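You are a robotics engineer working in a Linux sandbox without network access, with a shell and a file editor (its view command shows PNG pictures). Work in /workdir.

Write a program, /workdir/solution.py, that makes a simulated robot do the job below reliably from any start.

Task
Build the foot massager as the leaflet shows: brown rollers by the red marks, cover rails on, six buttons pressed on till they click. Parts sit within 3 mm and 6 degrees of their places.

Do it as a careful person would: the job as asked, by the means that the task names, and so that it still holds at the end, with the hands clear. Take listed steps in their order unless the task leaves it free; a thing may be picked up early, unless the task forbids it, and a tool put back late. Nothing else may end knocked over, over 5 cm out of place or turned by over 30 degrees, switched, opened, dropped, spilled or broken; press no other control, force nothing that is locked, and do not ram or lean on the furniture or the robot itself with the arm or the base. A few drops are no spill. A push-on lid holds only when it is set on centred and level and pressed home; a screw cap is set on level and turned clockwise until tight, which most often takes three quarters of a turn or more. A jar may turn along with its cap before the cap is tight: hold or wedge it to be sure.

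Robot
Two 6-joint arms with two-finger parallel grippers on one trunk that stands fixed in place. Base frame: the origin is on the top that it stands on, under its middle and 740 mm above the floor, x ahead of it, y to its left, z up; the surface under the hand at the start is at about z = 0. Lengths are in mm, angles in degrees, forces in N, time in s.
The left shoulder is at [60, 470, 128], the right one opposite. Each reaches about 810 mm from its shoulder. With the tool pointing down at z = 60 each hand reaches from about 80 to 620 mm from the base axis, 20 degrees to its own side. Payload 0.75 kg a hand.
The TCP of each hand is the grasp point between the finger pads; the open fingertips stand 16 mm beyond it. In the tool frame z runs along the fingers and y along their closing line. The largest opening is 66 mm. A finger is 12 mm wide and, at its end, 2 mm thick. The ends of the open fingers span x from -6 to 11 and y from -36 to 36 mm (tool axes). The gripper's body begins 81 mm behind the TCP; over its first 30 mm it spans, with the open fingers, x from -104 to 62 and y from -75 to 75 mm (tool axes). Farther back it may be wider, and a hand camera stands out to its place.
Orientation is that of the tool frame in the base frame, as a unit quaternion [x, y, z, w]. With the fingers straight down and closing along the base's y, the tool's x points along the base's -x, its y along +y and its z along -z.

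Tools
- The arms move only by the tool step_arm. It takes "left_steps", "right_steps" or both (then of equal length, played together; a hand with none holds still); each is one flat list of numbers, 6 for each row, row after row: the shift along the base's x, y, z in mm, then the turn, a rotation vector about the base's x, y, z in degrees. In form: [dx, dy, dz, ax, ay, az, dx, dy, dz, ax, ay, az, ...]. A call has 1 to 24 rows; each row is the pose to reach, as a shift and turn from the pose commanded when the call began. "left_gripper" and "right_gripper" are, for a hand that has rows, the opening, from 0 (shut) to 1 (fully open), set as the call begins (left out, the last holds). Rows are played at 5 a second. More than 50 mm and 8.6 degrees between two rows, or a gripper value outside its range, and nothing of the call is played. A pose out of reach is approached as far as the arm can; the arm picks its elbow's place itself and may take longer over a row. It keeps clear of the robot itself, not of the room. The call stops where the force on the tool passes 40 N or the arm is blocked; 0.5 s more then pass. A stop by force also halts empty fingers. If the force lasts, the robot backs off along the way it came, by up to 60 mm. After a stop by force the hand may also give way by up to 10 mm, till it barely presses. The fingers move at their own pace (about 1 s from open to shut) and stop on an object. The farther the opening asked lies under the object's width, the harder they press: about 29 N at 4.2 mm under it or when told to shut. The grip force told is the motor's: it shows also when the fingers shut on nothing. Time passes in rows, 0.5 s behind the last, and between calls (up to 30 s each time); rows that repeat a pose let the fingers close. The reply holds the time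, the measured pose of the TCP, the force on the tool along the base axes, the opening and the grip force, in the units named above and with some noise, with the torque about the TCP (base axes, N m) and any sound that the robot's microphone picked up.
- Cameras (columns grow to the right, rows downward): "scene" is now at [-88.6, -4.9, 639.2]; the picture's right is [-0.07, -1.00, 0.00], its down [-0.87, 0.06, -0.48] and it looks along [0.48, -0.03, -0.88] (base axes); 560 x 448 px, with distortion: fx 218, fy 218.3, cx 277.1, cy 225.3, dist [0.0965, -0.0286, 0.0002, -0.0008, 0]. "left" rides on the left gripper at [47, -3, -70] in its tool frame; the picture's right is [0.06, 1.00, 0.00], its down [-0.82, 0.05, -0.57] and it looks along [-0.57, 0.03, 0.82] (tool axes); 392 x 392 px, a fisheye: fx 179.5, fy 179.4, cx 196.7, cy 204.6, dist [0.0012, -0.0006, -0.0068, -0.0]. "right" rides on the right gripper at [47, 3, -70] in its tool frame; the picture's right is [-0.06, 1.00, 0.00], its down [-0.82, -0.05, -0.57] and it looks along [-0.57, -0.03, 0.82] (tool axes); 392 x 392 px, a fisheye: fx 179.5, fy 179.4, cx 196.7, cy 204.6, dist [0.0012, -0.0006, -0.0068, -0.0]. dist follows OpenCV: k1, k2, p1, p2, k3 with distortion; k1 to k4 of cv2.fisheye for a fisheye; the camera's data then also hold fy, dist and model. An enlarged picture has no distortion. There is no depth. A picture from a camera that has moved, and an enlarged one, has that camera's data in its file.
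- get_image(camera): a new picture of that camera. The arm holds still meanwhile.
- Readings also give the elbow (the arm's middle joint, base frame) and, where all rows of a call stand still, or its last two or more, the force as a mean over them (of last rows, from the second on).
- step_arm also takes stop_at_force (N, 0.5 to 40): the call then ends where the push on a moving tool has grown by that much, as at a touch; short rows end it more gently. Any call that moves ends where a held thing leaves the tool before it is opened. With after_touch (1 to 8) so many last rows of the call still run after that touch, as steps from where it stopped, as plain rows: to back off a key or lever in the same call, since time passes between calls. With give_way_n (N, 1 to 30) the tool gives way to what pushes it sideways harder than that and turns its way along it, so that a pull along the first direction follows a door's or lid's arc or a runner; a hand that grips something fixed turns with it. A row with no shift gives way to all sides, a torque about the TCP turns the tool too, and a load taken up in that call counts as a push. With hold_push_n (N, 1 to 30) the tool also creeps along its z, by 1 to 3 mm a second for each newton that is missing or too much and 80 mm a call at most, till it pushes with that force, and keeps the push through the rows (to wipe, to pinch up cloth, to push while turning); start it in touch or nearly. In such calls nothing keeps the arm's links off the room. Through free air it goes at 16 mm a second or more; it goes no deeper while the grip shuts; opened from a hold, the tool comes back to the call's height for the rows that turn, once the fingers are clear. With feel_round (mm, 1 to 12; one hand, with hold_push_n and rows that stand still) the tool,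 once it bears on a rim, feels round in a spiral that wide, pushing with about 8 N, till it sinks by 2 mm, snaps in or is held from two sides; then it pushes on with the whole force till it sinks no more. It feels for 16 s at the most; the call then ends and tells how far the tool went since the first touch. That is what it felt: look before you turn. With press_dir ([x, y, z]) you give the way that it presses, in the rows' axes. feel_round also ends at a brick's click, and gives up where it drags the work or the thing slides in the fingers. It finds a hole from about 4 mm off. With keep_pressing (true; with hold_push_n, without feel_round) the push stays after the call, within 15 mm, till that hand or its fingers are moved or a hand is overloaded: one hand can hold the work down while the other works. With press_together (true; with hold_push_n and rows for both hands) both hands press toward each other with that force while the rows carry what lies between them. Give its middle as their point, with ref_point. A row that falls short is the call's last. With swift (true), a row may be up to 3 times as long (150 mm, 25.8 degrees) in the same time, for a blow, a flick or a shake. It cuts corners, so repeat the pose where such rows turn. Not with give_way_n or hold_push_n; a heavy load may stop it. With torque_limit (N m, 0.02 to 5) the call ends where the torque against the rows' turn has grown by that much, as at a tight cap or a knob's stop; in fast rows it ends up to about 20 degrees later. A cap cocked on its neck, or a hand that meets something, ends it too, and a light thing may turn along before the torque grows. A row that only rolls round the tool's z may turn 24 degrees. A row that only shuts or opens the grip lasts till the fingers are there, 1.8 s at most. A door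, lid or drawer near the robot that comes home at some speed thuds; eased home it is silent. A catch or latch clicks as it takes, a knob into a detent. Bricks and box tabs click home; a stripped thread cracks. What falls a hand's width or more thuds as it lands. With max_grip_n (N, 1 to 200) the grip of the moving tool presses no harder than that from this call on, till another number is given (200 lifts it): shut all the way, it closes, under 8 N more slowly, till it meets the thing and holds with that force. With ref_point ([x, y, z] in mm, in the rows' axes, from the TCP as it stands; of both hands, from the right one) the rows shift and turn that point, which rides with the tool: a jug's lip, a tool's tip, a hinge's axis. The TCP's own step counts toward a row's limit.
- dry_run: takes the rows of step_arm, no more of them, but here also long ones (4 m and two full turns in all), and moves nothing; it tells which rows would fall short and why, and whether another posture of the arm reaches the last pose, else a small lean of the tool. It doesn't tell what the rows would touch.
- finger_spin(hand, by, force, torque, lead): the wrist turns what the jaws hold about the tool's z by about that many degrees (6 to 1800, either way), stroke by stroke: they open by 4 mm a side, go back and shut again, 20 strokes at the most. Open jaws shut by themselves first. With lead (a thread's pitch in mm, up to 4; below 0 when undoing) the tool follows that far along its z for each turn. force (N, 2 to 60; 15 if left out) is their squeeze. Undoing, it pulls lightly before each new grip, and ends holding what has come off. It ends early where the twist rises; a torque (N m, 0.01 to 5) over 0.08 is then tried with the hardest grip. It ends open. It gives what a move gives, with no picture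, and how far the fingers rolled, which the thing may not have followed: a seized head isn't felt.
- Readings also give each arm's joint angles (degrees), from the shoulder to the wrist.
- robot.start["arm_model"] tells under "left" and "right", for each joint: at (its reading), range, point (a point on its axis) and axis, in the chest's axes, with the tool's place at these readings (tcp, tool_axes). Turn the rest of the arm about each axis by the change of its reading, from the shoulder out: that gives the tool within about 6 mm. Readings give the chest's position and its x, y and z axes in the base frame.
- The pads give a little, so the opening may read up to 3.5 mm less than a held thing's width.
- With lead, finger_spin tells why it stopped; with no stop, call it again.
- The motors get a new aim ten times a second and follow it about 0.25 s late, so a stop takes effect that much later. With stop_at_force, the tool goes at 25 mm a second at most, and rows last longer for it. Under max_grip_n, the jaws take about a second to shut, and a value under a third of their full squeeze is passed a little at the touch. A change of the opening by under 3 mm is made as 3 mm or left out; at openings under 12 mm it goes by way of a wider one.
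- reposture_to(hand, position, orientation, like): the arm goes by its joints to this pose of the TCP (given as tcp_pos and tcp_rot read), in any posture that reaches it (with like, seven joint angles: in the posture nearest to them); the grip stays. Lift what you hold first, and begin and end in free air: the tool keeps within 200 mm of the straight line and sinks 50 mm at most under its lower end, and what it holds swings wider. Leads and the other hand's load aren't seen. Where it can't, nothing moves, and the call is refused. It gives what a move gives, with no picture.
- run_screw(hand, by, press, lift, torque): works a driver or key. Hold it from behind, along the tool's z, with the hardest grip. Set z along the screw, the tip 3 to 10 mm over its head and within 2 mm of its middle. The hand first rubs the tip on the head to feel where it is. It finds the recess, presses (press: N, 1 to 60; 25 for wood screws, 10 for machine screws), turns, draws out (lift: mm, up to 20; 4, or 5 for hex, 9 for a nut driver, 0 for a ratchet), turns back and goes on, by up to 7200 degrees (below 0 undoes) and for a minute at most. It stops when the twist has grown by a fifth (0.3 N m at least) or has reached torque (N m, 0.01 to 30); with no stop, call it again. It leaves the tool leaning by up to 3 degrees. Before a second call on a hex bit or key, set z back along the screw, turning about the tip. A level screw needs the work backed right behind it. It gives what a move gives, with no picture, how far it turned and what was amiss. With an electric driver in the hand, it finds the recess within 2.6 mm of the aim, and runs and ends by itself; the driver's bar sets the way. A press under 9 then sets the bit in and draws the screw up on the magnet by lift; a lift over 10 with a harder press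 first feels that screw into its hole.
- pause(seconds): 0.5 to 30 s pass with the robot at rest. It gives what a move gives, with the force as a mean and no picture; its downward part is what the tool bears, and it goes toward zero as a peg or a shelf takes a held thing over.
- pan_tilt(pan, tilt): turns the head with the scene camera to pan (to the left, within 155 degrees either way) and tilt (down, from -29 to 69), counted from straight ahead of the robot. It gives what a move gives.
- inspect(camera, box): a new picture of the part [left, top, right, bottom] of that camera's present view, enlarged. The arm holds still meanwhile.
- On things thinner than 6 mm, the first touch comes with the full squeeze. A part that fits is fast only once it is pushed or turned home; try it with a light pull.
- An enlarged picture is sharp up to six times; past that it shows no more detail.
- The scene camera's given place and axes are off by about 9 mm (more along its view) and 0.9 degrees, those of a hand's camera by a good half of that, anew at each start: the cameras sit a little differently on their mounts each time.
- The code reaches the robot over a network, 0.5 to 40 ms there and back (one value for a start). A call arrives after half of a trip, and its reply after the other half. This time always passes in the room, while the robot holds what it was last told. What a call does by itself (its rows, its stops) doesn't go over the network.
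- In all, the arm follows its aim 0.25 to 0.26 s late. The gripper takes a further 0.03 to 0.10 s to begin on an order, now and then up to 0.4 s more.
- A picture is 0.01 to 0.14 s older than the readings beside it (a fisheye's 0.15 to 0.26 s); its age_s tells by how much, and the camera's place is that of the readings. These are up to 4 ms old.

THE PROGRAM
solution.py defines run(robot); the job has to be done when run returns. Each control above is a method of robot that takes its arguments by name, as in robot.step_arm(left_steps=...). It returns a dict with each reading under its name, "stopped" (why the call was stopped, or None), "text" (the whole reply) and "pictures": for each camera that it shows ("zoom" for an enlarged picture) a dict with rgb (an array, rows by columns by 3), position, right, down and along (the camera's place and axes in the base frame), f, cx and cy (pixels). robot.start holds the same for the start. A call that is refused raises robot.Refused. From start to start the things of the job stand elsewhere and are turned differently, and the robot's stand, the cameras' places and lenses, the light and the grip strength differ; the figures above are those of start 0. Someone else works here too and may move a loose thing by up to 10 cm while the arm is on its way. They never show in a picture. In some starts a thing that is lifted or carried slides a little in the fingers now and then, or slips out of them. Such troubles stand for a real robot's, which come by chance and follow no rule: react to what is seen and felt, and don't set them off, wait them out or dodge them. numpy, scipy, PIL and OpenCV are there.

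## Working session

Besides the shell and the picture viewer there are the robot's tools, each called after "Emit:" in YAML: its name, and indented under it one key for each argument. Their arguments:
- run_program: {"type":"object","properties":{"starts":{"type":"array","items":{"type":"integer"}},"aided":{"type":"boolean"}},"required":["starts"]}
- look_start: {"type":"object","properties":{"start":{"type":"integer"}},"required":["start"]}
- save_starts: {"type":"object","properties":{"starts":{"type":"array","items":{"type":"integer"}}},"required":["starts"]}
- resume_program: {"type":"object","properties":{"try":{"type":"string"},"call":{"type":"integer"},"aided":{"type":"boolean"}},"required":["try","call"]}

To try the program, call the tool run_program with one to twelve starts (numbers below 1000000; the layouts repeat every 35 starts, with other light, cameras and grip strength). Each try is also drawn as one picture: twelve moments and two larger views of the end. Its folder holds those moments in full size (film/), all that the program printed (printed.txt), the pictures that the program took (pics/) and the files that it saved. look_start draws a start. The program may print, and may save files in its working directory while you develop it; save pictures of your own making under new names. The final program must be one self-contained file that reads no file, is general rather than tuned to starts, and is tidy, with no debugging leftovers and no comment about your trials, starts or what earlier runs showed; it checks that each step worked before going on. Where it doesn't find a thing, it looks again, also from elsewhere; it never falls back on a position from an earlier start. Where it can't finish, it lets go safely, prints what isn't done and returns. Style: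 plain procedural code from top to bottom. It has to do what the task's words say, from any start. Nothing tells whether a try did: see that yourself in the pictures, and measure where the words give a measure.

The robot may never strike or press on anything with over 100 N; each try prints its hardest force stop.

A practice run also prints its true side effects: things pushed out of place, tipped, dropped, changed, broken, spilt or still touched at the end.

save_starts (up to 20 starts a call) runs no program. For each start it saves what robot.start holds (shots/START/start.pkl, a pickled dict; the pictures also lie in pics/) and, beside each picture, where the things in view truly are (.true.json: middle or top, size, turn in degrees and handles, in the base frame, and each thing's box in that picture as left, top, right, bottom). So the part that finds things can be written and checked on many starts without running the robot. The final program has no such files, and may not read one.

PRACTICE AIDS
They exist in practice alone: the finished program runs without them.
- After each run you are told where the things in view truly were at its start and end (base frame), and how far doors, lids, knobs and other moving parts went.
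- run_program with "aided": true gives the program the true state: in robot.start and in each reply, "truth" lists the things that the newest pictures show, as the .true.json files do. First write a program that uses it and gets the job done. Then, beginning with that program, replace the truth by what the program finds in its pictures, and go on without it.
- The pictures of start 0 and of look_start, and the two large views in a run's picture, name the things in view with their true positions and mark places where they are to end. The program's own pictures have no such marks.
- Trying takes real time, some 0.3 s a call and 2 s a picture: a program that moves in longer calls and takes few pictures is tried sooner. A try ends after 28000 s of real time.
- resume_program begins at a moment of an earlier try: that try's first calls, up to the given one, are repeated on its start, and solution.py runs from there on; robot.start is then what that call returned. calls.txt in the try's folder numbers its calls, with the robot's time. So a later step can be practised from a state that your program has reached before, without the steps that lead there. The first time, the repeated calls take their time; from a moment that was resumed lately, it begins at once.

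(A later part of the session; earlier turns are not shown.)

```bash
cd /workdir && cat src/60_room.py src/70_plan.py
```

```text
# ---------------------------------------------------------------- keeping clear

def make_seats():
    """The places of the parts in the frame's axes, step by step as the leaflet has them."""
    steps = [[(kind, pose(p=[side * WALLS[2] / 2, y, AXLE_HEIGHT])) for side in (-1, 1)]
             for kind, y in zip(ROWS, SLOTS)]
    steps.append([("rail", pose(about("z", 90), [x, 0, WALL_TOP + RAIL_HALF[2]])) for x in WALLS])
    steps.append([("button", pose(UPRIGHT["button"], [x, y, WALL_TOP + 2 * RAIL_HALF[2] + RESTING["button"]]))
                  for x, y in grid(WALLS, PEGS)])
    return [[{"kind": kind, "place": place, "filled": False} for kind, place in step] for step in steps]


def make_world(robot):
    arms = [make_arm(robot.start, hand) for hand in ("left", "right")]
    posts = [(-20, 0, 40, 700), (-20, 0, 63, 150)]
    posts += [(*arm["shoulder"][:2], radius, height) for arm in arms for radius, height in ((112, 135), (92, 250))]
    return {"robot": robot, "arms": arms, "steps": make_seats(), "frame": None, "loose": [], "furnishings": [],
            "scene error": np.eye(4), "troubles": [],
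            "posts": [{"kind": "post", "pose": pose(p=[x, y, height / 2]), "half": (radius, radius, height / 2)}
                      for x, y, radius, height in posts]}


def seated(world, seat):
    return {"kind": seat["kind"], "pose": world["frame"]["pose"] @ seat["place"]}


def all_seats(world, filled):
    return [seat for step in world["steps"] for seat in step if seat["filled"] == filled]


def assembly(world):
    """The frame and the parts that are on it."""
    return [] if world["frame"] is None else [world["frame"]] + [seated(world, seat) for seat in all_seats(world, True)]


def mats(world):
    return [thing for thing in world["furnishings"] if thing["kind"] == "mat"]


def everything(world):
    return world["posts"] + world["furnishings"] + world["loose"] + assembly(world)


def hand_points(opening):
    """Points on the fingers, the gripper and the wrist in the tool's axes, and the room that each needs."""
    x0, x1, y0, y1 = finger_section(back := np.array([0, 2.5, 5, 8, 12, 16, 21, 27, 34, 42, 51, 60]))
    finger = np.concatenate([np.stack([x0 + share * (x1 - x0), side * (opening / 2 + y), FINGERTIP - back], 1)
                             for share in (0, 0.5, 1) for y in (y0, y1) for side in (-1, 1)])
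    body = np.r_[grid([-20, 25], np.linspace(-75, 75, 8), [-81, -110]), grid([35, 62], [-14, 14], [-57, -85]),
                 grid([-20, 25], np.multiply([-1, -0.5, 0.5, 1], opening / 2 + 36), [-55]),
                 grid(np.linspace(-104, -25, 5), [-25, 0, 25], [-81, -135]),
                 grid([-45, 45], [-45, 45], [-130, -170, -210, -245])]
    return np.r_[finger, body], np.r_[1.0 + 0.1 * (FINGERTIP - finger[:, 2]), np.full(len(body), 9.0)]


def part_points(part):
    """Points along a part's axis, and the room that each needs."""
    length, radius = {"rail": (105, 13), "button": (0, 12)}.get(part["kind"], (53, 16))
    points = carry(part["pose"], grid(np.linspace(-length, length, 1 + length // 7), [0], [0]))
    return points, np.full(len(points), radius)


def clearance(points, room, things, floor=0.0):
    """How much more room than they need these points have, from the things and from the floor."""
    least = (points[..., 2] - room).min() - floor
    low, high = points.reshape(-1, 3).min(0), points.reshape(-1, 3).max(0)
    for thing in things:
        middle = thing["pose"][:3, 3]
        if norm(np.clip(middle, low, high) - middle) < thing_size(thing) + 40:
            least = min(least, (distance(thing, points) - room).min())
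    return least


def load_points(arm, opening=None):
    """The points of the hand and of what it holds."""
    pieces = [hand_points(arm["opening"] if opening is None else opening)]
    pieces += [part_points(arm["held"])] if arm["held"] else []
    return [np.concatenate(piece) for piece in zip(*pieces)]


def drawn_back(tool, height):
    """The tool's pose, drawn up by this height, square to its closing line."""
    way = UP - tool[..., 2:3, 1] * tool[..., :3, 1]
    return pose(tool[..., :3, :3], tool[..., :3, 3] + height * way / np.maximum(way[..., 2:], 0.4))


def hovering(tool, points, room):
    """The tool's pose, drawn up till all its points are at travelling height."""
    return drawn_back(tool, max(0.0, TRAVEL_HEIGHT - (carry(tool, points)[:, 2] - room).min()))


def travel(world, arm, tool, opening=None):
    """Takes the tool to this pose on an arc that keeps clear of everything, once the other arm is out of the way."""
    for other in world["arms"]:
        if other is not arm:
            park(world, other)
    return fly(world, arm, tool, opening)


def fly(world, arm, tool, opening=None):
    robot, things = world["robot"], everything(world)
    points, room = load_points(arm, max(arm["opening"], opening or 0))
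    above = hovering(tool_pose(arm), points, room)
    for _ in range(2):
        if above[2, 3] > tool_pose(arm)[2, 3] + 8:
            attain(robot, arm, above, 20)
    goal, lifts = readings_for(arm, tool), (0, 5, 10, 16, 24, 34, 46)
    spare = [min(8, clearance(carry(tool_pose(arm, arc(arm["q"], goal, 24, lift)[2:-2]), points), room, things,
                              TRAVEL_HEIGHT - 20)) for lift in lifts]
    options = {} if opening is None else {arm["hand"] + "_gripper": min(opening / 66, 1.0)}
    return attain(robot, arm, tool, 40, lifts[np.argmax(spare)], **options)


def park(world, arm):
    """Takes the arm to its own side, where it hides nothing."""
    tool = pose(DOWN, np.multiply(PARK, [1, arm["side"], 1]))
    arm["parked"] = arm["parked"] or fly(world, arm, tool) or fly(world, arm, tool)


# ---------------------------------------------------------------- looking

def box_around(view, points, margin):
    uv, size = pixels(view, points).reshape(-1, 2), np.array(view["rgb"].shape[1::-1])
    return np.r_[np.clip(uv.min(0) - margin, 0, size - 24), np.clip(uv.max(0) + margin, 24, size)].astype(int).tolist()


def scene_view(world, points=None):
    """A picture from the head: the whole view, or these points enlarged."""
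    if points is None:
        picture = world["robot"].get_image(camera="scene")["pictures"]["scene"]
    else:
        box = box_around(world["scene"], points, 2)
        picture = world["robot"].inspect(camera="scene", box=box)["pictures"]["zoom"]
    return make_view(picture, world["scene error"] @ told_camera(picture))


def hand_view(world, arm, points=None):
    """A picture from the hand: the whole view, or these points enlarged."""
    robot, hand = world["robot"], arm["hand"]
    if points is None:
        picture = robot.get_image(camera=hand)["pictures"][hand]
    else:
        lens = dict(arm["lens"], pose=tool_pose(arm) @ arm["mount"])
        picture = robot.inspect(camera=hand, box=box_around(lens, points, 4))["pictures"]["zoom"]
    arm["q"] = inverse(arm, told_camera(picture) @ inv(arm["told mount"]))
    return make_view(picture, tool_pose(arm) @ arm["mount"])


def corners(thing, margin):
    """The corners of a box around the thing."""
    half = {"button": (10, 10, 10), "rail": RAIL_HALF, "frame": (124, 106, 30)}.get(thing["kind"], (53, 15, 15))
    middle = 30 * UP if thing["kind"] == "frame" else 0
    return carry(thing["pose"], middle + grid(*[(-1, 1)] * 3) * np.add(half, margin))


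def close_views(world, arm, part, margin):
    """Enlarged pictures of a part from the hand; of a rail, one for each end."""
    if part["kind"] != "rail":
        return [hand_view(world, arm, corners(part, margin))]
    box = grid(*[(-1, 1)] * 3) * np.add((10, 10, 4), margin)
    return [hand_view(world, arm, carry(part["pose"], box + [x, 0, 0])) for x in PEGS]


def fit_frame(world, views, rough, spread, others=()):
    """The frame as the views show it near the rough pose, or None."""
    parts = [{"kind": seat["kind"], "pose": seat["place"]} for seat in all_seats(world, True)]
    frame = fit_shape(views, dict(rough, parts=parts), others, spread, (2.5, 1.5, 0.8, 0.6))
    return frame if frame["agreement"] > 0.3 and frame["share"] > 0.42 else None


def look_at_frame(world, arm, seat, shift):
    """Measures from the hand where the frame stands, most closely at this seat. Tells whether it is where it was."""
    others, T = [fingers(arm)] + ([held_part(arm)] if arm["held"] else []), world["frame"]["pose"]
    views = [hand_view(world, arm)] + close_views(world, arm, seated(world, seat), 14)
    level = {"kind": "frame", "pose": pose(about("z", heading(T[:3, 0])), T[:3, 3] * [1, 1, 0])}
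    frame = fit_frame(world, views, level, [shift, shift, 0.7, 0.2, 0.2, shift / 2], others)
    if frame is None or frame["agreement"] < 0.45 or norm(gap(frame["pose"], level["pose"])) > 9:
        return False
    world["frame"] = frame
    return True


def fit_peg(view, rough, others):
    """The top of a peg as the view shows it near the rough pose. Its rings lie close, so many places are tried."""
    level, steps = np.array([0.01, 1, 1, 0.01, 0.01, 0.01]), np.arange(-2, 3) * 0.7
    near = locate([view], rough, others, 1.8 * level)
    fits = [refine([view], dict(rough, pose=near["pose"] @ pose(p=shift)), others, 0.6 * level, (0.5, 0.35, 0.3))
            for shift in grid([0], steps, steps)]
    return max(fits, key=lambda fit: fit["share"])


def look_at_pegs(world, arm, seat):
    """Corrects the frame's pose by the very pegs that the held rail or button is to go on. Tells whether they show."""
    T, (x, y, _), eye = world["frame"]["pose"], seat["place"][:3, 3], (tool_pose(arm) @ arm["mount"])[:3, 3]
    due = carry(T, grid([x], PEGS if seat["kind"] == "rail" else [y], [PEG_TOP]))
    due, found = due[np.argsort(norm(due - eye, axis=1))], []
    for top in due:
        view = hand_view(world, arm, top + grid(*[(-9, 9)] * 3))
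        peg = fit_peg(view, {"kind": "peg", "pose": pose(UPRIGHT["button"], top)}, [fingers(arm), held_part(arm)])
        if peg["share"] < 0.58 or peg["count"] < 30:
            return False
        found.append(peg["pose"][:3, 3])
    swing = heading(found[-1] - found[0]) - heading(due[-1] - due[0])
    world["frame"]["pose"] = pose(about("z", swing), found[0]) @ pose(p=-due[0]) @ T
    return True


def look_at_seat(world, arm, seat, shift):
    """Measures from the hand where the held part has to go. Tells whether the frame is where it was."""
    found = look_at_frame(world, arm, seat, shift)
    return seat["kind"] not in ROLLERS and look_at_pegs(world, arm, seat) or found


def axle_evidence(view, roller):
    """Above zero where the view shows the bare metal of the nearer axle end just beyond the body, else below."""
    eye = carry(inv(roller["pose"]), view["pose"][:3, 3])
    line = [np.sign(eye[0]) * np.array([x, 0, 0]) + r * unit(eye * [0, 1, 1]) for x, r in ((41, 14), (50, AXLE_RADIUS))]
    uv = pixels(view, carry(roller["pose"], np.add(np.array(line)[:, None], grid(*[(-0.8, 0, 0.8)] * 3))))
    body, axle = np.log(np.median(sample(view["image"], uv), 1) + 6).std(1)
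    return float(np.interp(axle / (body + 0.01), [0.4, 0.9], [1, -1])) if in_picture(view, uv).all() else 0.0


def with_merit(views, part):
    bonus = np.mean([axle_evidence(view, part) for view in views]) if part["kind"] in ROLLERS else 0
    return dict(part, merit=part["agreement"] + 0.1 * bonus)


def fit_part(views, rough, others, spread):
    """The part as the views show it near the rough pose. A roller is also tried one rib further each way."""
    fits = [fit_shape(views, rough, others, spread)]
    if rough["kind"] in RIBS and spread[0] > 2:
        fits += [fit_shape(views, dict(rough, pose=fits[0]["pose"] @ pose(p=[x, 0, 0])), others, np.divide(spread, 2))
                 for x in np.multiply(RIBS[rough["kind"]], [-1, 1])]
    return max((with_merit(views, fit) for fit in fits), key=lambda fit: fit["merit"])


def hole_evidence(view, button):
    """Above zero where the view shows the dark hole as it should, below zero where it should but doesn't."""
    hole = carry(button["pose"], [-RESTING["button"], 0, 0])
    if angle_between(hole - view["pose"][:3, 3], button["pose"][:3, 0]) > 72:
        return 0.0
    inner, outer = (sample(view["image"], pixels(view, carry(button["pose"], circle([-9, 0, 0], r, "x", 12)[0]))[None])
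                    for r in (2.2, 6.7))
    return float(np.interp(np.median(inner[..., 0]) / np.median(outer[..., 0]), [0.65, 0.85], [1, -1]))


def lies_flat(middle, things):
    """Whether a button there rests on the bare table or well on a mat, with nothing to lean on."""
    for thing in things:
        if thing["kind"] == "mat":
            if -2 < (abs(carry(inv(thing["pose"]), middle)) - MAT_HALF)[:2].max() < 16:
                return False
        elif distance(thing, middle) < 13:
            return False
    return True


def fit_button(views, rough, others):
    """As fit_part, for a button that may stand or lie any way round. Only one that lies flat is known well."""
    rough = dict(rough, pose=pose(UPRIGHT["button"], rough["pose"][:3, 3]))
    middle = fit_part(views, rough, others, [6, 6, 6, 0.01, 0.01, 0.01])["pose"][:3, 3]
    flat = lies_flat(middle, others)
    axes = np.r_[grid([0], [-90, 90]), grid(np.arange(0, 360, 15), [0]), grid(np.arange(0, 360, 30), [-58, 58])]
    fits = []
    for yaw, slope in axes[:26] if flat else axes:
        part = dict(rough, pose=pose(about("z", yaw) @ about("y", slope), middle))
        singly = [(view, refine([view], part, others, [1.5] * 3 + [0.01] * 3, (4, 2.5, 1.5, 0.8))) for view in views]
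        borne = np.mean([agreement([view], fit, others) for view, fit in singly])
        merit = borne + 0.4 * sum(hole_evidence(view, fit) for view, fit in singly) + 0.04 * (slope == -90)
        place = np.mean([fit["pose"][:3, 3] for _, fit in singly], 0)
        fits.append(dict(part, pose=pose(part["pose"][:3, :3], place), agreement=borne, merit=merit, flat=flat))
    return max(fits, key=lambda fit: fit["merit"])


def survey(world):
    """Looks the table over from the head, with the arms out of the way. Tells whether the frame is found."""
    for arm in world["arms"]:
        park(world, arm)
    world["scene"], known = scene_view(world), world["frame"]
    leaflet, basket, wall = find_room(world["scene"])
    views = [world["scene"]] + [scene_view(world, grid(xs, ys, [0])) for xs in ((300, 780), (-30, 340))
                                for ys in ((-520, 30), (-30, 520))]
    top, eye = top_view(views, 16, leaflet), world["scene"]["pose"][:3, 3]
    rough = find_frame(top)
    if rough is None:
        return False
    unmoved = known is not None and norm(gap(known["pose"], rough["pose"]) * [1, 1, 0, 0, 0, 4]) < 40
    seeds = [pose(p=[x, 0, 0]) @ rough["pose"] for x in (-16, 0, 16)] + ([known["pose"]] if unmoved else [])
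    view = scene_view(world, corners(rough, 15))
    fits = [fit_frame(world, [view], dict(rough, pose=T), [5, 5, 8, 1, 1, 2]) for T in seeds]
    frame = max(filter(None, fits), key=lambda fit: fit["agreement"], default=None)
    furnishings = [leaflet, basket, wall] + find_mats(top_view(views, 8, leaflet), in_sight(eye, [basket]))
    world.update(frame=frame or (known if unmoved else rough), leaflet=leaflet, furnishings=furnishings)
    free = in_sight(eye, assembly(world) + [basket]) & ~covered(world["frame"]["pose"], (128, 110))
    parts = find_loose(views, top, free, mats(world))
    world["loose"] = parts + [part for part in world["loose"] if part.get("sought") and is_new(part, parts)]
    return frame is not None


def is_new(part, parts):
    """Whether none of the parts is this one, seen before."""
    return all(other["kind"] != part["kind"] or norm((other["pose"] - part["pose"])[:2, 3]) > 18 for other in parts)


# ---------------------------------------------------------------- calibration

def find_mount(robot, arm):
    """Finds how the hand's camera sits, from the fingers in its picture."""
    view = make_view(robot.start["pictures"][arm["hand"]], arm["told mount"])
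    hand = locate([view], fingers(arm, np.eye(4)), [], [5, 5, 5, 0.5, 0.5, 0.5])
    hand = refine([view], hand, [], [3, 3, 3, 0.5, 0.5, 0.7])
    if hand["share"] > 0.5:
        arm["mount"] = inv(hand["pose"]) @ arm["told mount"]


def viewpoints(world, arm, target, tilts, ranges):
    """Poses of the tool, the easiest first, from which the hand's camera sees the target above the fingers."""
    yaw, tilt, way = grid(np.arange(0, 360, 15), tilts, ranges).T
    tools = pose(about("z", yaw) @ DOWN @ about("y", tilt))
    camera = tools @ arm["mount"]
    tools[:, :3, 3] = target - unit(camera[:, :3, 2] - 0.3 * camera[:, :3, 1]) * way[:, None] - camera[:, :3, 3]
    points, room = load_points(arm)
    costs = strain(arm, tools)
    return np.array([tools[k] for k in np.argsort(costs) if costs[k] < 1.5
                     and clearance(carry(tools[k], points), room, everything(world), TRAVEL_HEIGHT - 20) > 15])


def visit(world, target):
    """Takes the nearest arm that can to where its camera sees the target. Gives that arm, or None."""
    for arm in sorted(world["arms"], key=lambda arm: norm(arm["shoulder"] - target)):
        for tool in viewpoints(world, arm, target, (-20, 0, 20), (190, 240))[:1]:
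            if travel(world, arm, tool):
                return arm
    return None


def unlike(arm, tools, count):
    """So many of the tool's poses, as unlike each other as may be."""
    q, chosen = inverse(arm, tools) * [1, 1, 1, 0.5, 1, 0.25], [0]
    while len(chosen) < count:
        chosen.append(norm(q[:, None] - q[chosen], axis=2).min(1).argmax())
    return tools[sorted(chosen, key=lambda k: q[k, 5])]


def calibrate(world):
    """Finds the errors of the joints and of the cameras from views of the frame. Tells whether that worked."""
    arms, before, sightings = world["arms"], world["frame"]["pose"], []
    for number, arm in enumerate(arms):
        for tool in unlike(arm, viewpoints(world, arm, before[:3, 3], (-20, 0, 20), (230, 280)), 6):
            travel(world, arm, tool)
            view = hand_view(world, arm)
            rough = find_frame(top_view([view], 16, world["leaflet"]))
            frame = rough and fit_frame(world, [view], rough, [6, 6, 10, 3, 3, 2], [fingers(arm)])
            if frame:
                sightings.append((number, arm["q"], inv(frame["pose"]) @ view["pose"]))
    if np.bincount([number for number, _, _ in sightings], minlength=2).min() < 3:
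        return False
    if not survey(world) or norm(gap(world["frame"]["pose"], before)[[0, 1, 5]]) > 4:
        return False
    start = pose(about("z", heading(before[:3, 0])), before[:3, 3] * [1, 1, 0])

    def unpack(x):
        return moved(start, [x[0], x[1], 0, 0, 0, x[2]]), x[3:15].reshape(2, 6), x[15:].reshape(2, 6)

    def errors(x):
        frame, offsets, mounts = unpack(x)
        ahead, found = pose(p=100 * UP), []
        for number, q, camera in sightings:
            model = forward(arms[number], q + offsets[number])[0] @ arms[number]["mount"] @ twist(mounts[number])
            found.append(gap(frame @ camera @ ahead, model @ ahead) * [1, 1, 1, 3, 3, 3])
        unlikely = np.r_[x[:3] / [15, 15, 2], offsets.ravel() / 4, (mounts / np.repeat([0.6, 0.3], 3)).ravel()]
        return np.r_[np.ravel(found), unlikely]

    solution = least_squares(errors, least_squares(errors, np.zeros(27)).x, loss="soft_l1", f_scale=0.7)
    if np.median(abs(solution.fun[:6 * len(sightings)])) > 1:
        return False
    frame, offsets, mounts = unpack(solution.x)
    for arm, offset, mount in zip(arms, offsets, mounts):
        arm.update(offsets=offset, mount=arm["mount"] @ twist(mount))
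    world["scene error"] = frame @ inv(world["frame"]["pose"]) @ world["scene error"]
    return survey(world)




# ---------------------------------------------------------------- planning

def grips(kind):
    """Poses that such a part may have in the tool's axes, and what speaks against each.

    In a tight spot a roller may be taken by the end of its axle, with the fingers leaning away from its body."""
    pitches = np.arange(-180, 180, 7.5) if kind == "button" else np.arange(-37.5, 46, 7.5)
    choices = grid(pitches, DEPTHS[kind], list(OFF_CENTRE[kind]))
    pitch, depth, along = choices[(abs(choices[:, 2]) < 50) | (choices[:, 0] * np.sign(choices[:, 2]) < -20)].T
    places = np.stack([0 * pitch + FINGER_MIDDLE, 0 * pitch, depth], 1)
    poses = pose(about("y", pitch) @ DOWN @ UPRIGHT[kind], places) @ pose(p=np.outer(-along, [1, 0, 0]))
    return poses, 0.4 * (depth - depth.min()) + [OFF_CENTRE[kind][shift] for shift in along]


def grip_width(kind, grip):
    """How wide the part is where the fingers take it."""
    by_axle = kind in ROLLERS and abs(carry(inv(grip), [FINGER_MIDDLE, 0, 8])[0]) > BODY_END - 2
    return 2 * AXLE_RADIUS if by_axle else WIDTHS[kind]


def alike(kind, T):
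    """The poses in which such a part looks just as it does at T."""
    rolls = about("x", [0] if kind == "rail" else np.arange(0, 360, 7.5))
    turns = pose(rolls if kind == "button" else np.r_[rolls, about("z", 180) @ rolls])
    return (T[..., None, :, :] @ turns).reshape(-1, 4, 4)


def effort(arm, tools):
    """What speaks against working with the tool in these poses, also that it has failed in one like them."""
    tilt, slope = angle_between(tools[..., :3, 2], -UP), 90 - angle_between(tools[..., :3, 1], UP)
    cost = strain(arm, tools) + (tilt / 32) ** 2 + (slope / 18) ** 2 + 0.5 * strain(arm, drawn_back(tools, 60))
    for T in arm["failed"]:
        cost = cost + (norm((tools - T)[..., :3, :] * [50, 50, 50, 1], axis=(-2, -1)) < 18)
    return np.where(tilt < 52, cost, np.inf)


def easiest(arm, grip, goals, opening, things, overlap=0):
    """The cost and the number of the goal that the arm serves best with this grip, clear of the things."""
    tools = goals @ inv(grip)
    costs, (points, room) = effort(arm, tools), hand_points(opening)
    for k in np.argsort(costs)[:26]:
        if costs[k] == np.inf:
            break
        path = np.array([drawn_back(tools[k], way) for way in (0, 12, 30, 55)])
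        if clearance(carry(path, points), room, things, overlap) > -overlap:
            return costs[k], k
    return np.inf, None


def seat_goals(world, seats):
    return alike(seats[0]["kind"], np.array([seated(world, seat)["pose"] for seat in seats]))


def ways_down(kind, grip):
    """The tool's tilts at which the part may be set on the table, with the work that is then still left."""
    tilts = np.arange(-45, 36, 2.5)
    leaning = angle_between(DOWN @ about("y", tilts) @ grip[:3, 0], UP)
    if kind == "button":
        left = np.select([leaning < 18, abs(leaning - 88) < 17], [leaning / 30, 5 + abs(leaning - 88) / 30], 20)
    else:
        left = abs(leaning - 90) / 3
    return tilts, left + (tilts / 45) ** 2


def ready_to_fit(part):
    return part["kind"] != "button" or part["pose"][2, 0] > 0.995 and part.get("flat", True)


def fitting_effort(arm, kind, grip, goals):
    """What speaks against fitting a part with this grip. A button is aimed best when seen along its axis."""
    if grip[2, 0 if kind == "button" else 2] > -0.6:
        return np.inf
    slant = angle_between(arm["mount"][:3, 3] - grip[:3, 3], grip[:3, 0]) if kind == "button" else 0
    return effort(arm, goals @ inv(grip)).min() + (slant / 15) ** 2


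def plan(world, part, seats):
    """The best way to take the part: the arm, the grip, the opening and the part's pose that goes with it. Or None.

    Where there is little room, the fingers open less, and at the worst they brush past what is in the way."""
    kind, things = part["kind"], [thing for thing in everything(world) if thing is not part]
    (poses, costs), starts, goals = grips(kind), alike(kind, part["pose"]), seat_goals(world, seats)
    options, best = [], {"cost": np.inf}
    fitting = [[CARE * fitting_effort(arm, kind, grip, goals) for grip in poses] for arm in world["arms"]]
    relay = RELAY + min(np.min(fitting), 15)
    for arm, onwards in zip(world["arms"], fitting):
        for grip, cost, onward in zip(poses, costs + effort(arm, starts @ inv(poses)[:, None]).min(1), onwards):
            if cost < np.inf:
                options.append((cost + relay + ways_down(kind, grip)[1].min(), arm, grip, False))
                options += [(cost + onward, arm, grip, True)] if ready_to_fit(part) else []
    for spare, overlap, penalty in SQUEEZES:
        for bound, arm, grip, direct in sorted(options, key=lambda option: option[0]):
            if bound + penalty >= best["cost"]:
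                break
            opening = grip_width(kind, grip) + spare
            cost, k = easiest(arm, grip, starts, opening, things, overlap)
            cost += bound + penalty - effort(arm, starts @ inv(grip)).min()
            if direct and cost < best["cost"]:
                onward = easiest(arm, grip, goals, WIDTHS[kind] + 5, things)[0]
                cost += CARE * (onward - effort(arm, goals @ inv(grip)).min())
            if cost < best["cost"]:
                best = {"cost": cost, "arm": arm, "grip": grip, "opening": opening + 1, "pose": starts[k],
                        "direct": direct, "tight": penalty > 0}
    return best if "arm" in best else None


def underside(part):
    """The height of the part's lowest point."""
    T = part["pose"]
    if part["kind"] == "rail":
        return carry(T, grid(*[(-1, 1)] * 3) * RAIL_HALF)[:, 2].min()
    s, r = PROFILES[part["kind"]]
    if part["kind"] in ROLLERS:
        s, r = np.r_[s, -AXLE_END, AXLE_END], np.r_[r, AXLE_RADIUS, AXLE_RADIUS]
    return T[2, 3] + (s * T[2, 0] - r * norm(T[:2, 0])).min()


def place_to_set_down(world, arm, seats):
    """A pose of the tool that sets its part on the bare table, where the work can best go on. Or None."""
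    part, things, top = arm["held"], everything(world), top_view([scene_view(world)], 12, world["leaflet"])
    kind, (tilts, left) = part["kind"], ways_down(part["kind"], part["pose"])
    taken = opened(top["wood"] + top["brown"] + top["green"], 3)
    taken = np.r_[CELLS[taken > 0, :2][::3], [[0, 0]]]
    spots = grid(np.arange(50, 500, 20), np.arange(-420, 421, 20), [5])
    spots = spots[np.min([distance(thing, spots) for thing in things], 0) > 32] * [1, 1, 0]
    goals = seat_goals(world, seats)
    taker = min(world["arms"], key=lambda other: norm(goals[:, :3, 3] - other["shoulder"], axis=1).min())
    (points, room), found = hand_points(arm["opening"] + 10), []
    for tilt, work in sorted(zip(tilts, left), key=lambda pair: pair[1])[:6]:
        tools = pose(about("z", np.arange(0, 360, 15)) @ DOWN @ about("y", tilt))
        height = 0.7 - underside(dict(part, pose=tools[0] @ part["pose"]))
        places = spots[:, None] + height * UP - (tools @ part["pose"])[:, :3, 3] * [1, 1, 0]
        tools = pose(tools[:, :3, :3], places).reshape(-1, 4, 4)
        far = norm(tools[:, :3, 3] - (taker if work < 5 else arm)["shoulder"], axis=1)
        costs = work + effort(arm, tools) + ((far - 380) / 160) ** 2
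        for k in np.argsort(costs)[:600]:
            laid = dict(part, pose=tools[k] @ part["pose"])
            if costs[k] == np.inf or len(found) >= 6:
                break
            body, girth = part_points(laid)
            if (all(norm(gap(tools[k], other)) > 70 for _, other in found)
                    and norm(body[:, None, :2] - taken, axis=2).min() > girth[0] + 12
                    and clearance(body, girth + 12, things, -50) > 0
                    and clearance(carry(tools[k], points), room, things, -2) > 0):
                onward = plan(world, at_rest(laid), seats) or {"cost": 100}
                found.append((work + effort(arm, tools[k]) + onward["cost"], tools[k]))
        if found:
            return min(found, key=lambda pair: pair[0])[1]
    return None


def at_rest(part):
    """The part as it lies once it is let go just over the table."""
    T, kind = part["pose"], part["kind"]
    if kind == "button" and T[2, 0] > 0.8:
        return {"kind": kind, "pose": pose(UPRIGHT[kind], [*T[:2, 3], RESTING[kind]])}
    height = WIDTHS[kind] / 2 if kind == "button" else RESTING[kind]
    return {"kind": kind, "pose": pose(about("z", heading(T[:3, 0])), [*T[:2, 3], height])}
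```

```bash
cd /workdir && cat src/80_job.py
```

```text
# ---------------------------------------------------------------- taking a part

def spread_of(part, shift, swing):
    """How far a part's pose may be off. The roll of a turned part doesn't show, nor does a button's depth."""
    if part["kind"] == "button":
        return np.r_[shift * (1 - 0.75 * abs(part["pose"][2, :3])), 0.01, 0.01, 0.01]
    return np.r_[[shift] * 3, swing / 2 if part["kind"] == "rail" else 0.01, swing, swing]


def hover_over(world, arm, tool, opening=None):
    points, room = load_points(arm, opening)
    return travel(world, arm, hovering(tool, points, room), opening)


def examine(world, part, job):
    """Looks at a loose part from the hand and corrects its pose. Tells whether it is there."""
    arm, views, opening = job["arm"], [], job["opening"]
    others = [thing for thing in everything(world) if thing is not part]
    if part["kind"] == "button":
        for tool in viewpoints(world, arm, part["pose"][:3, 3], (-25, -15), (190,))[:1]:
            travel(world, arm, tool, opening)
            views.append(hand_view(world, arm, corners(part, 12)))
    hover_over(world, arm, job["pose"] @ inv(job["grip"]), opening)
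    views.append(hand_view(world, arm, corners(part, 12)))
    if part["kind"] == "button":
        for mat in mats(world):
            fit = fit_shape(views, mat, [part], [3, 3, 1, 0.1, 0.1, 0.5])
            mat["pose"] = fit["pose"] if fit["share"] > 0.5 and fit["count"] > 20 else mat["pose"]
        found = fit_button(views, part, others)
    else:
        found = fit_part(views, part, others + [fingers(arm)], spread_of(part, 5, 5))
    if found["agreement"] < 0.6:
        return False
    part.update(pose=found["pose"], flat=found.get("flat", True))
    return True


def holds(arm):
    """Whether the opening is that of a grip on the part."""
    return abs(arm["opening"] - grip_width(arm["held"]["kind"], arm["held"]["pose"]) + 1.5) < 3


def look_at_held(world, arm, fresh=False):
    """Measures how the part sits in the fingers. Tells whether it is there."""
    part, kind, hand = arm["held"], arm["held"]["kind"], [fingers(arm, np.eye(4))]
    if not holds(arm):
        return False
    views = ([hand_view(world, arm)] if kind == "rail" else []) + close_views(world, arm, held_part(arm), 6)
    views = [dict(view, pose=arm["mount"]) for view in views]
    steady = refine(views, part, hand, spread_of(part, 0.7, 0.7), (1.5, 1.0, 0.7))
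    steady = with_merit(views, dict(steady, agreement=agreement(views, steady, hand)))
    spread = [3, 3, 3, 0.01, 0.01, 0.01] if kind == "button" else spread_of(part, 4, 6) * [1, 0.2, 1, 1, 1, 0.3]
    free = fit_part(views, part, hand, spread)
    if kind == "button" and not fresh and norm(gap(free["pose"], part["pose"])) < 3.2:
        steady = free = steady if norm(gap(steady["pose"], part["pose"])) > 0.8 else dict(steady, pose=part["pose"])
    found = free if fresh or free["merit"] > steady["merit"] + 0.06 else steady
    if found["merit"] < 0.62 and kind != "button":
        views = [dict(hand_view(world, arm), pose=arm["mount"])] + views[kind == "rail":]
        swung = [pose(about("y", angle), (x, 0, 8)) @ pose(p=-8 * UP) @ part["pose"]
                 for angle in range(-40, 41, 10) for x in (-8, 8)]
        free = max((fit_part(views, dict(part, pose=T), hand, spread) for T in swung), key=lambda fit: fit["merit"])
        found = free if free["merit"] > found["merit"] + 0.1 else found
    if found["merit"] > 0.5:
        arm["held"] = {"kind": kind, "pose": found["pose"]}
    return found["merit"] > 0.5


def let_go(world, arm):
    """Takes the push off the arm, opens the fingers a little and draws them up and away."""
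    robot, width = world["robot"], grip_width(arm["held"]["kind"], arm["held"]["pose"])
    relax(robot, arm)
    set_fingers(robot, arm, max(arm["opening"] + 6.5, width + 5, 13))
    arm["held"] = None
    attain(robot, arm, drawn_back(tool_pose(arm), 30), 6)


def grasp(world, part, job):
    """Lowers the open fingers round the part, shuts them and lifts. Tells whether the hand then holds the part."""
    robot, arm, grip, target = world["robot"], job["arm"], job["grip"], dict(part, pose=job["pose"])
    others = [thing for thing in everything(world) if thing is not part]
    if not hover_over(world, arm, drawn_back(target["pose"] @ inv(grip), 30), job["opening"]):
        return False
    if not attain(robot, arm, drawn_back(target["pose"] @ inv(grip), 28)):
        return False
    view = hand_view(world, arm, corners(target, 8))
    target = fit_part([view], target, others + [fingers(arm)], spread_of(target, 2, 1.5))
    tool = target["pose"] @ inv(grip)
    if target["agreement"] < 0.55:
        return False
    if job["tight"] or job["opening"] < 20:
        settle(robot, arm, np.eye(4), drawn_back(tool, 16), [1, 1, 0.5, 0.5, 0.5, 0.5], 4)
    if not reach(robot, arm, drawn_back(tool, 3), 6):
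        return False
    if not settle(robot, arm, grip, target["pose"], [0.8, 0.8, 0.8, 0.5, 0.5, 0.5], 4):
        relax(robot, arm)
    if norm(gap(tool, tool_pose(arm))[:3]) > 7:
        return False
    arm["taken at"] = tool_pose(arm)
    set_fingers(robot, arm, 0)
    arm["held"] = {"kind": part["kind"], "pose": pose(grip[:3, :3], (inv(arm["taken at"]) @ target["pose"])[:3, 3])}
    arm["held"]["pose"][1, 3] = 0
    if holds(arm):
        reach(robot, arm, drawn_back(arm["taken at"], 30), 8)
        if look_at_held(world, arm, fresh=True):
            return True
        if arm["opening"] > 2:
            reach(robot, arm, raised(arm["taken at"], 2), 6)
    let_go(world, arm)
    return False


def take(world, part, seats):
    """Picks the part up. Gives the job that it was taken for, or None where that failed."""
    job = plan(world, part, seats)
    job = job and examine(world, part, job) and plan(world, part, seats)
    if job and grasp(world, part, job):
        world["loose"] = [thing for thing in world["loose"] if thing is not part]
        return job
    if job:
        job["arm"]["failed"].append(job["pose"] @ inv(job["grip"]))
    return None


# ---------------------------------------------------------------- putting a part down

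def lower(robot, arm, goal, step, guided=-np.inf):
    """Lowers the held part to the goal, or till it bears on something. Gives the height that is left.

    Below the height at which its seat guides it, it is no longer steered sideways, so that it doesn't jam."""
    anchor, heights, pushes = arm["held"]["pose"], [], []
    weights = np.array([1, 1, 1, 0.5, 0.5, 0.1 if arm["held"]["kind"] == "button" else 0.7])
    for _ in range(30):
        here = tool_pose(arm) @ anchor
        heights.append(here[2, 3] - goal[2, 3])
        pushes.append(arm["force"][2])
        stalled = len(heights) > 6 and heights[-7] - heights[-1] < 1.5
        bears = len(heights) > 1 and heights[-2] - heights[-1] < 1 and pushes[-1] > pushes[0] + 7
        if heights[-1] < 0.7 or stalled or bears or not holds(arm):
            break
        aim = goal if heights[-1] > guided else raised(here, -heights[-1])
        if nudge(robot, arm, anchor, raised(aim, max(heights[-1] - step, -0.4)), weights)["stopped"]:
            break
    return held_part(arm)["pose"][2, 3] - goal[2, 3]


def set_down(world, arm, seats):
    """Sets the held part on the table, or else back where it was taken from. Tells whether it lies there."""
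    robot = world["robot"]
    if arm["opening"] > 2:
        tool = place_to_set_down(world, arm, seats)
        hover_over(world, arm, arm["taken at"] if tool is None else tool)
        look_at_held(world, arm)
    if arm["opening"] <= 2:
        arm["held"] = None
        return False
    goal = (arm["taken at"] if tool is None else tool) @ arm["held"]["pose"]
    height = 0.5 - underside(dict(arm["held"], pose=goal))
    goal = raised(goal, max(height, 0) if tool is None else height)
    reach(robot, arm, raised(goal, 8) @ inv(arm["held"]["pose"]))
    lies = lower(robot, arm, goal, 3) < 10 and holds(arm)
    world["loose"].append(at_rest(held_part(arm)))
    let_go(world, arm)
    return lies and tool is not None


def shifted(goal, grip, shift):
    """The goal after a shift along level axes, whose x heads as that of the tool with this grip does."""
    return pose(goal[:3, :3], goal[:3, 3] + about("z", heading((goal @ inv(grip))[:3, 0])) @ shift)


def line_up(world, arm, seats):
    """Brings the held part over one of the seats, so that it doesn't hide the pegs. Gives seat and goal, or None."""
    robot, kind = world["robot"], arm["held"]["kind"]
    aside = ASIDE[kind] + (GATES[kind] + 4) * UP
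    for _ in range(4):
        goals, grip = seat_goals(world, seats), arm["held"]["pose"]
        _, k = easiest(arm, grip, goals, WIDTHS[kind] + 5, everything(world), 3)
        if k is None:
            return None
        seat, place = seats[k * len(seats) // len(goals)], inv(world["frame"]["pose"]) @ goals[k]
        if norm(gap(goals[k], held_part(arm)["pose"]) * [1, 1, 0, 1, 1, 1]) > 12:
            if not (hover_over(world, arm, shifted(goals[k], grip, aside) @ inv(grip)) and look_at_held(world, arm)):
                return None
            if norm(gap(arm["held"]["pose"], grip)) > 8:
                continue
            if not look_at_seat(world, arm, seat, 4):
                survey(world)
                continue
        grip = arm["held"]["pose"]
        reach(robot, arm, shifted(world["frame"]["pose"] @ place, grip, aside) @ inv(grip), 8)
        if not look_at_held(world, arm):
            return None
        if not look_at_seat(world, arm, seat, 2):
            survey(world)
        elif norm(gap(arm["held"]["pose"], grip)) < 8:
            return seat, world["frame"]["pose"] @ place
    return None


def has_entered(world, arm, goal):
    """Whether the held part is so far into its seat, at both ends, that it may be let go."""
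    kind, grip = arm["held"]["kind"], arm["held"]["pose"]
    if not look_at_held(world, arm) and (kind == "button" or not holds(arm)):
        return False
    ends = grid((-1, 1), [0], [0]) * {"rail": PEGS[1], "button": 0}.get(kind, BODY_END)
    off = carry(held_part(arm)["pose"], ends) - carry(goal, ends)
    if kind == "button" and (norm(gap(arm["held"]["pose"], grip)) > 2 or norm(off[0, :2]) > 3):
        return False
    return norm(off[:, :2], axis=1).max() < 4.5 and off[:, 2].max() < ENTERED[kind]


def push_home(world, arm, seat):
    """Pushes a part that was just let go down into its seat, with the tips of the shut fingers."""
    robot, tool, (x0, x1, _, _) = world["robot"], tool_pose(arm), finger_section(0)
    tip = pose(p=[x0 + 1.5 if tool[2, 0] > 0 else x1 - 1.5, 0, FINGERTIP])
    top = pose(tool[:3, :3], raised(seated(world, seat)["pose"], RESTING[seat["kind"]])[:3, 3])
    set_fingers(robot, arm, 0)
    attain(robot, arm, raised(top, 20) @ inv(tip), 6)
    settle(robot, arm, tip, raised(top, 12), AIMS["button"])
    bear_down(robot, arm, 20 if seat["kind"] == "button" else 8, 20)
    attain(robot, arm, raised(tool_pose(arm), 30), 6)
    set_fingers(robot, arm, 40)


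def shows_in_place(world, seat, views, others=()):
    """Whether the views show the part of this seat in its place."""
    part, rest = seated(world, seat), [seated(world, other) for other in all_seats(world, True) if other is not seat]
    found = fit_part(views, part, [world["frame"], *rest, *others], spread_of(part, 2, 2) * [0.3, 1, 1, 1, 1, 1])
    off, sight = gap(found["pose"], part["pose"]), unit(part["pose"][:3, 3] - views[0]["pose"][:3, 3])
    return found["merit"] > RECOGNISED[seat["kind"]] and norm(np.cross(off[:3], sight)) < 3.5 and norm(off[3:]) < 5


def sits(world, arm, seat):
    """Looks from the hand whether the seat's part is in its place."""
    views = close_views(world, arm, seated(world, seat), 12) + [hand_view(world, arm)] * (seat["kind"] == "rail")
    return shows_in_place(world, seat, views, [fingers(arm)])


def proves_empty(world, seat):
    """Goes to look at a seat from a hand. Tells whether that shows that its part is not in place."""
    for _ in range(2):
        arm = visit(world, seated(world, seat)["pose"][:3, 3])
        if arm and look_at_frame(world, arm, seat, 4):
            return not sits(world, arm, seat)
        survey(world)
    return False


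def fit_on(world, arm, seats):
    """Puts the held part in one of the seats. Tells whether it sits there; if not, the hand may still hold it."""
    robot, kind = world["robot"], arm["held"]["kind"]
    for attempt, miss in enumerate(MISSES[:4] if kind == "button" else MISSES):
        aim = line_up(world, arm, seats)
        if aim is None:
            return False
        (seat, goal), grip = aim, arm["held"]["pose"]
        target = shifted(goal, grip, miss)
        if kind not in ROLLERS:
            reach(robot, arm, raised(target, GATES[kind] + 2) @ inv(grip), 6)
        settle(robot, arm, grip, raised(target, GATES[kind]), AIMS[kind])
        arm["clicked"] = False
        left = lower(robot, arm, target, 2.5 if kind == "button" else 4, GUIDED[kind])
        if kind == "button" and not arm["clicked"] and holds(arm) and left < 4:
            bear_down(robot, arm, 16, 10)
        elif kind == "button" and not arm["clicked"] and holds(arm) and attempt == 3:
            bear_down(robot, arm, 16, 2, feel_round=3)
        left = held_part(arm)["pose"][2, 3] - goal[2, 3]
        if arm["clicked"] or has_entered(world, arm, goal):
            let_go(world, arm)
            if kind == "button" and not arm["clicked"] or kind == "rail" and left > 3 and not sits(world, arm, seat):
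                push_home(world, arm, seat)
            seat["filled"] = arm["clicked"] or sits(world, arm, seat) or not proves_empty(world, seat)
            return seat["filled"]
        if not holds(arm):
            return False
        attain(robot, arm, raised(tool_pose(arm), GATES[kind] + 8 - left), 5)
        if kind == "button" and left < 5:
            break
    arm["failed"].append(goal @ inv(arm["held"]["pose"]))
    return False


# ---------------------------------------------------------------- the job

def troubles(world, part):
    """How often taking a part has failed at this place."""
    return sum(norm(place - part["pose"][:3, 3]) < 15 for place in world["troubles"])


def advance(world, seats):
    """Brings one part into one of the seats, or nearer to that. Tells whether all went as it should."""
    parts = [part for part in world["loose"] if part["kind"] == seats[0]["kind"]]
    jobs = [(plan(world, part, seats), part) for part in parts]
    jobs = [(job["cost"] + 4 * troubles(world, part) - 20 * part.get("sought", 0), part) for job, part in jobs if job]
    if not jobs:
        world["troubles"] += [part["pose"][:3, 3] for part in parts]
        return False
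    part = min(jobs, key=lambda pair: pair[0])[1]
    job = take(world, part, seats)
    if job is None:
        world["troubles"].append(part["pose"][:3, 3])
        part["sought"] = False
        return False
    arm = job["arm"]
    squarely = part["kind"] != "button" or abs(arm["opening"] - 19.5) < 1.1
    if job["direct"] and squarely and fit_on(world, arm, seats):
        return True
    return arm["held"] is not None and set_down(world, arm, seats)


def missing(world, kind):
    """Whether fewer loose parts of this kind are known than are still needed."""
    known = sum(part["kind"] == kind and troubles(world, part) < 3 for part in world["loose"])
    return known < sum(seat["kind"] == kind for seat in all_seats(world, False))


def askew(world, view, kind):
    """A roller or rail that the view shows in, or on top of, a seat that counts as empty; as a list."""
    family = ROLLERS if kind in ROLLERS else ("rail",) * (kind == "rail")
    seeds = [{"kind": kind, "pose": raised(seated(world, seat)["pose"], height)} for seat in all_seats(world, False)
             if seat["kind"] in family for height in (2, 21 if kind == "rail" else 9)]
    fits = [fit_part([view], seed, assembly(world), spread_of(seed, 5, 6)) for seed in seeds]
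    fits = [fit for fit in fits if fit["merit"] > 0.5 and fit["pose"][2, 3] > (38 if kind == "rail" else 24)]
    return sorted(fits, key=lambda fit: -fit["merit"])[:1]


def search(world, kind):
    """Looks for missing parts from the hands: on the frame, round it, and over the rest of the table."""
    frame = world["frame"]
    near = carry(frame["pose"], np.r_[[30 * UP], grid((-150, 150), (-130, 130), [0])])
    for number, target in enumerate(np.r_[near, grid((140, 500), (-330, 330), [0])]):
        arm = visit(world, target) if missing(world, kind) else None
        if arm is None:
            continue
        view, parts = hand_view(world, arm), []
        eye, free = view["pose"][:3, 3], covered(pose(p=target), (200,))
        if number == 0:
            parts = askew(world, hand_view(world, arm, corners(frame, 10)), kind)
        if kind in ("ribbed", "rail"):
            free &= in_sight(eye, assembly(world)) & ~covered(frame["pose"], (130, 112))
        else:
            free &= in_sight(eye, [part for part in assembly(world) if part["kind"] in ("smooth", "button", kind)])
        top = top_view([view], 16, world["leaflet"])
        parts += find_loose([view], top, free, mats(world) + assembly(world))
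        for part in parts:
            if part["kind"] == kind and troubles(world, part) < 3 and is_new(part, world["loose"]):
                world["loose"].append({"kind": kind, "pose": part["pose"], "sought": True})


def fill(world, step):
    """Fills the seats of one step. Tells whether that was done."""
    failures = 0
    for _ in range(10 + 8 * len(step)):
        seats = [seat for seat in step if not seat["filled"]]
        if not seats or failures > 10 + 2 * len(step):
            break
        if not advance(world, seats):
            failures += 1
            survey(world)
            search(world, step[0]["kind"])
    return all(seat["filled"] for seat in step)


def review(world):
    """Checks every part on the frame from the head, and from a hand where that leaves a doubt."""
    survey(world)
    view, doubtful = scene_view(world, corners(world["frame"], 10)), []
    for seat in all_seats(world, True):
        doubtful += [] if shows_in_place(world, seat, [view]) else [seat]
    for seat in doubtful:
        seat["filled"] = False
        seat["filled"] = not proves_empty(world, seat)


def build(world):
    """Puts on the rollers, the rails and the buttons, and checks each layer before the next one covers it."""
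    for layer in (world["steps"][:-2], world["steps"][-2:-1], world["steps"][-1:]):
        for _ in range(3):
            if not all(fill(world, step) for step in layer):
                return
            review(world)
            if all(seat["filled"] for step in layer for seat in step):
                break
        else:
            return


def run(robot):
    world = make_world(robot)
    for arm in world["arms"]:
        find_mount(robot, arm)
    try:
        for pan, tilt in HEAD_POSES:
            robot.pan_tilt(pan=pan, tilt=tilt)
            if survey(world) and calibrate(world):
                build(world)
                break
    except robot.Refused as refusal:
        print("The robot refused a call:", refusal)
    for arm in world["arms"]:
        if arm["held"]:
            set_down(world, arm, [seat for seat in all_seats(world, False) if seat["kind"] == arm["held"]["kind"]])
        park(world, arm)
    left = [NAMES[seat["kind"]] for seat in all_seats(world, False)]
    print("Not done; these parts are not in their places: " + ", ".join(left) if left else "The massager is built.")
```

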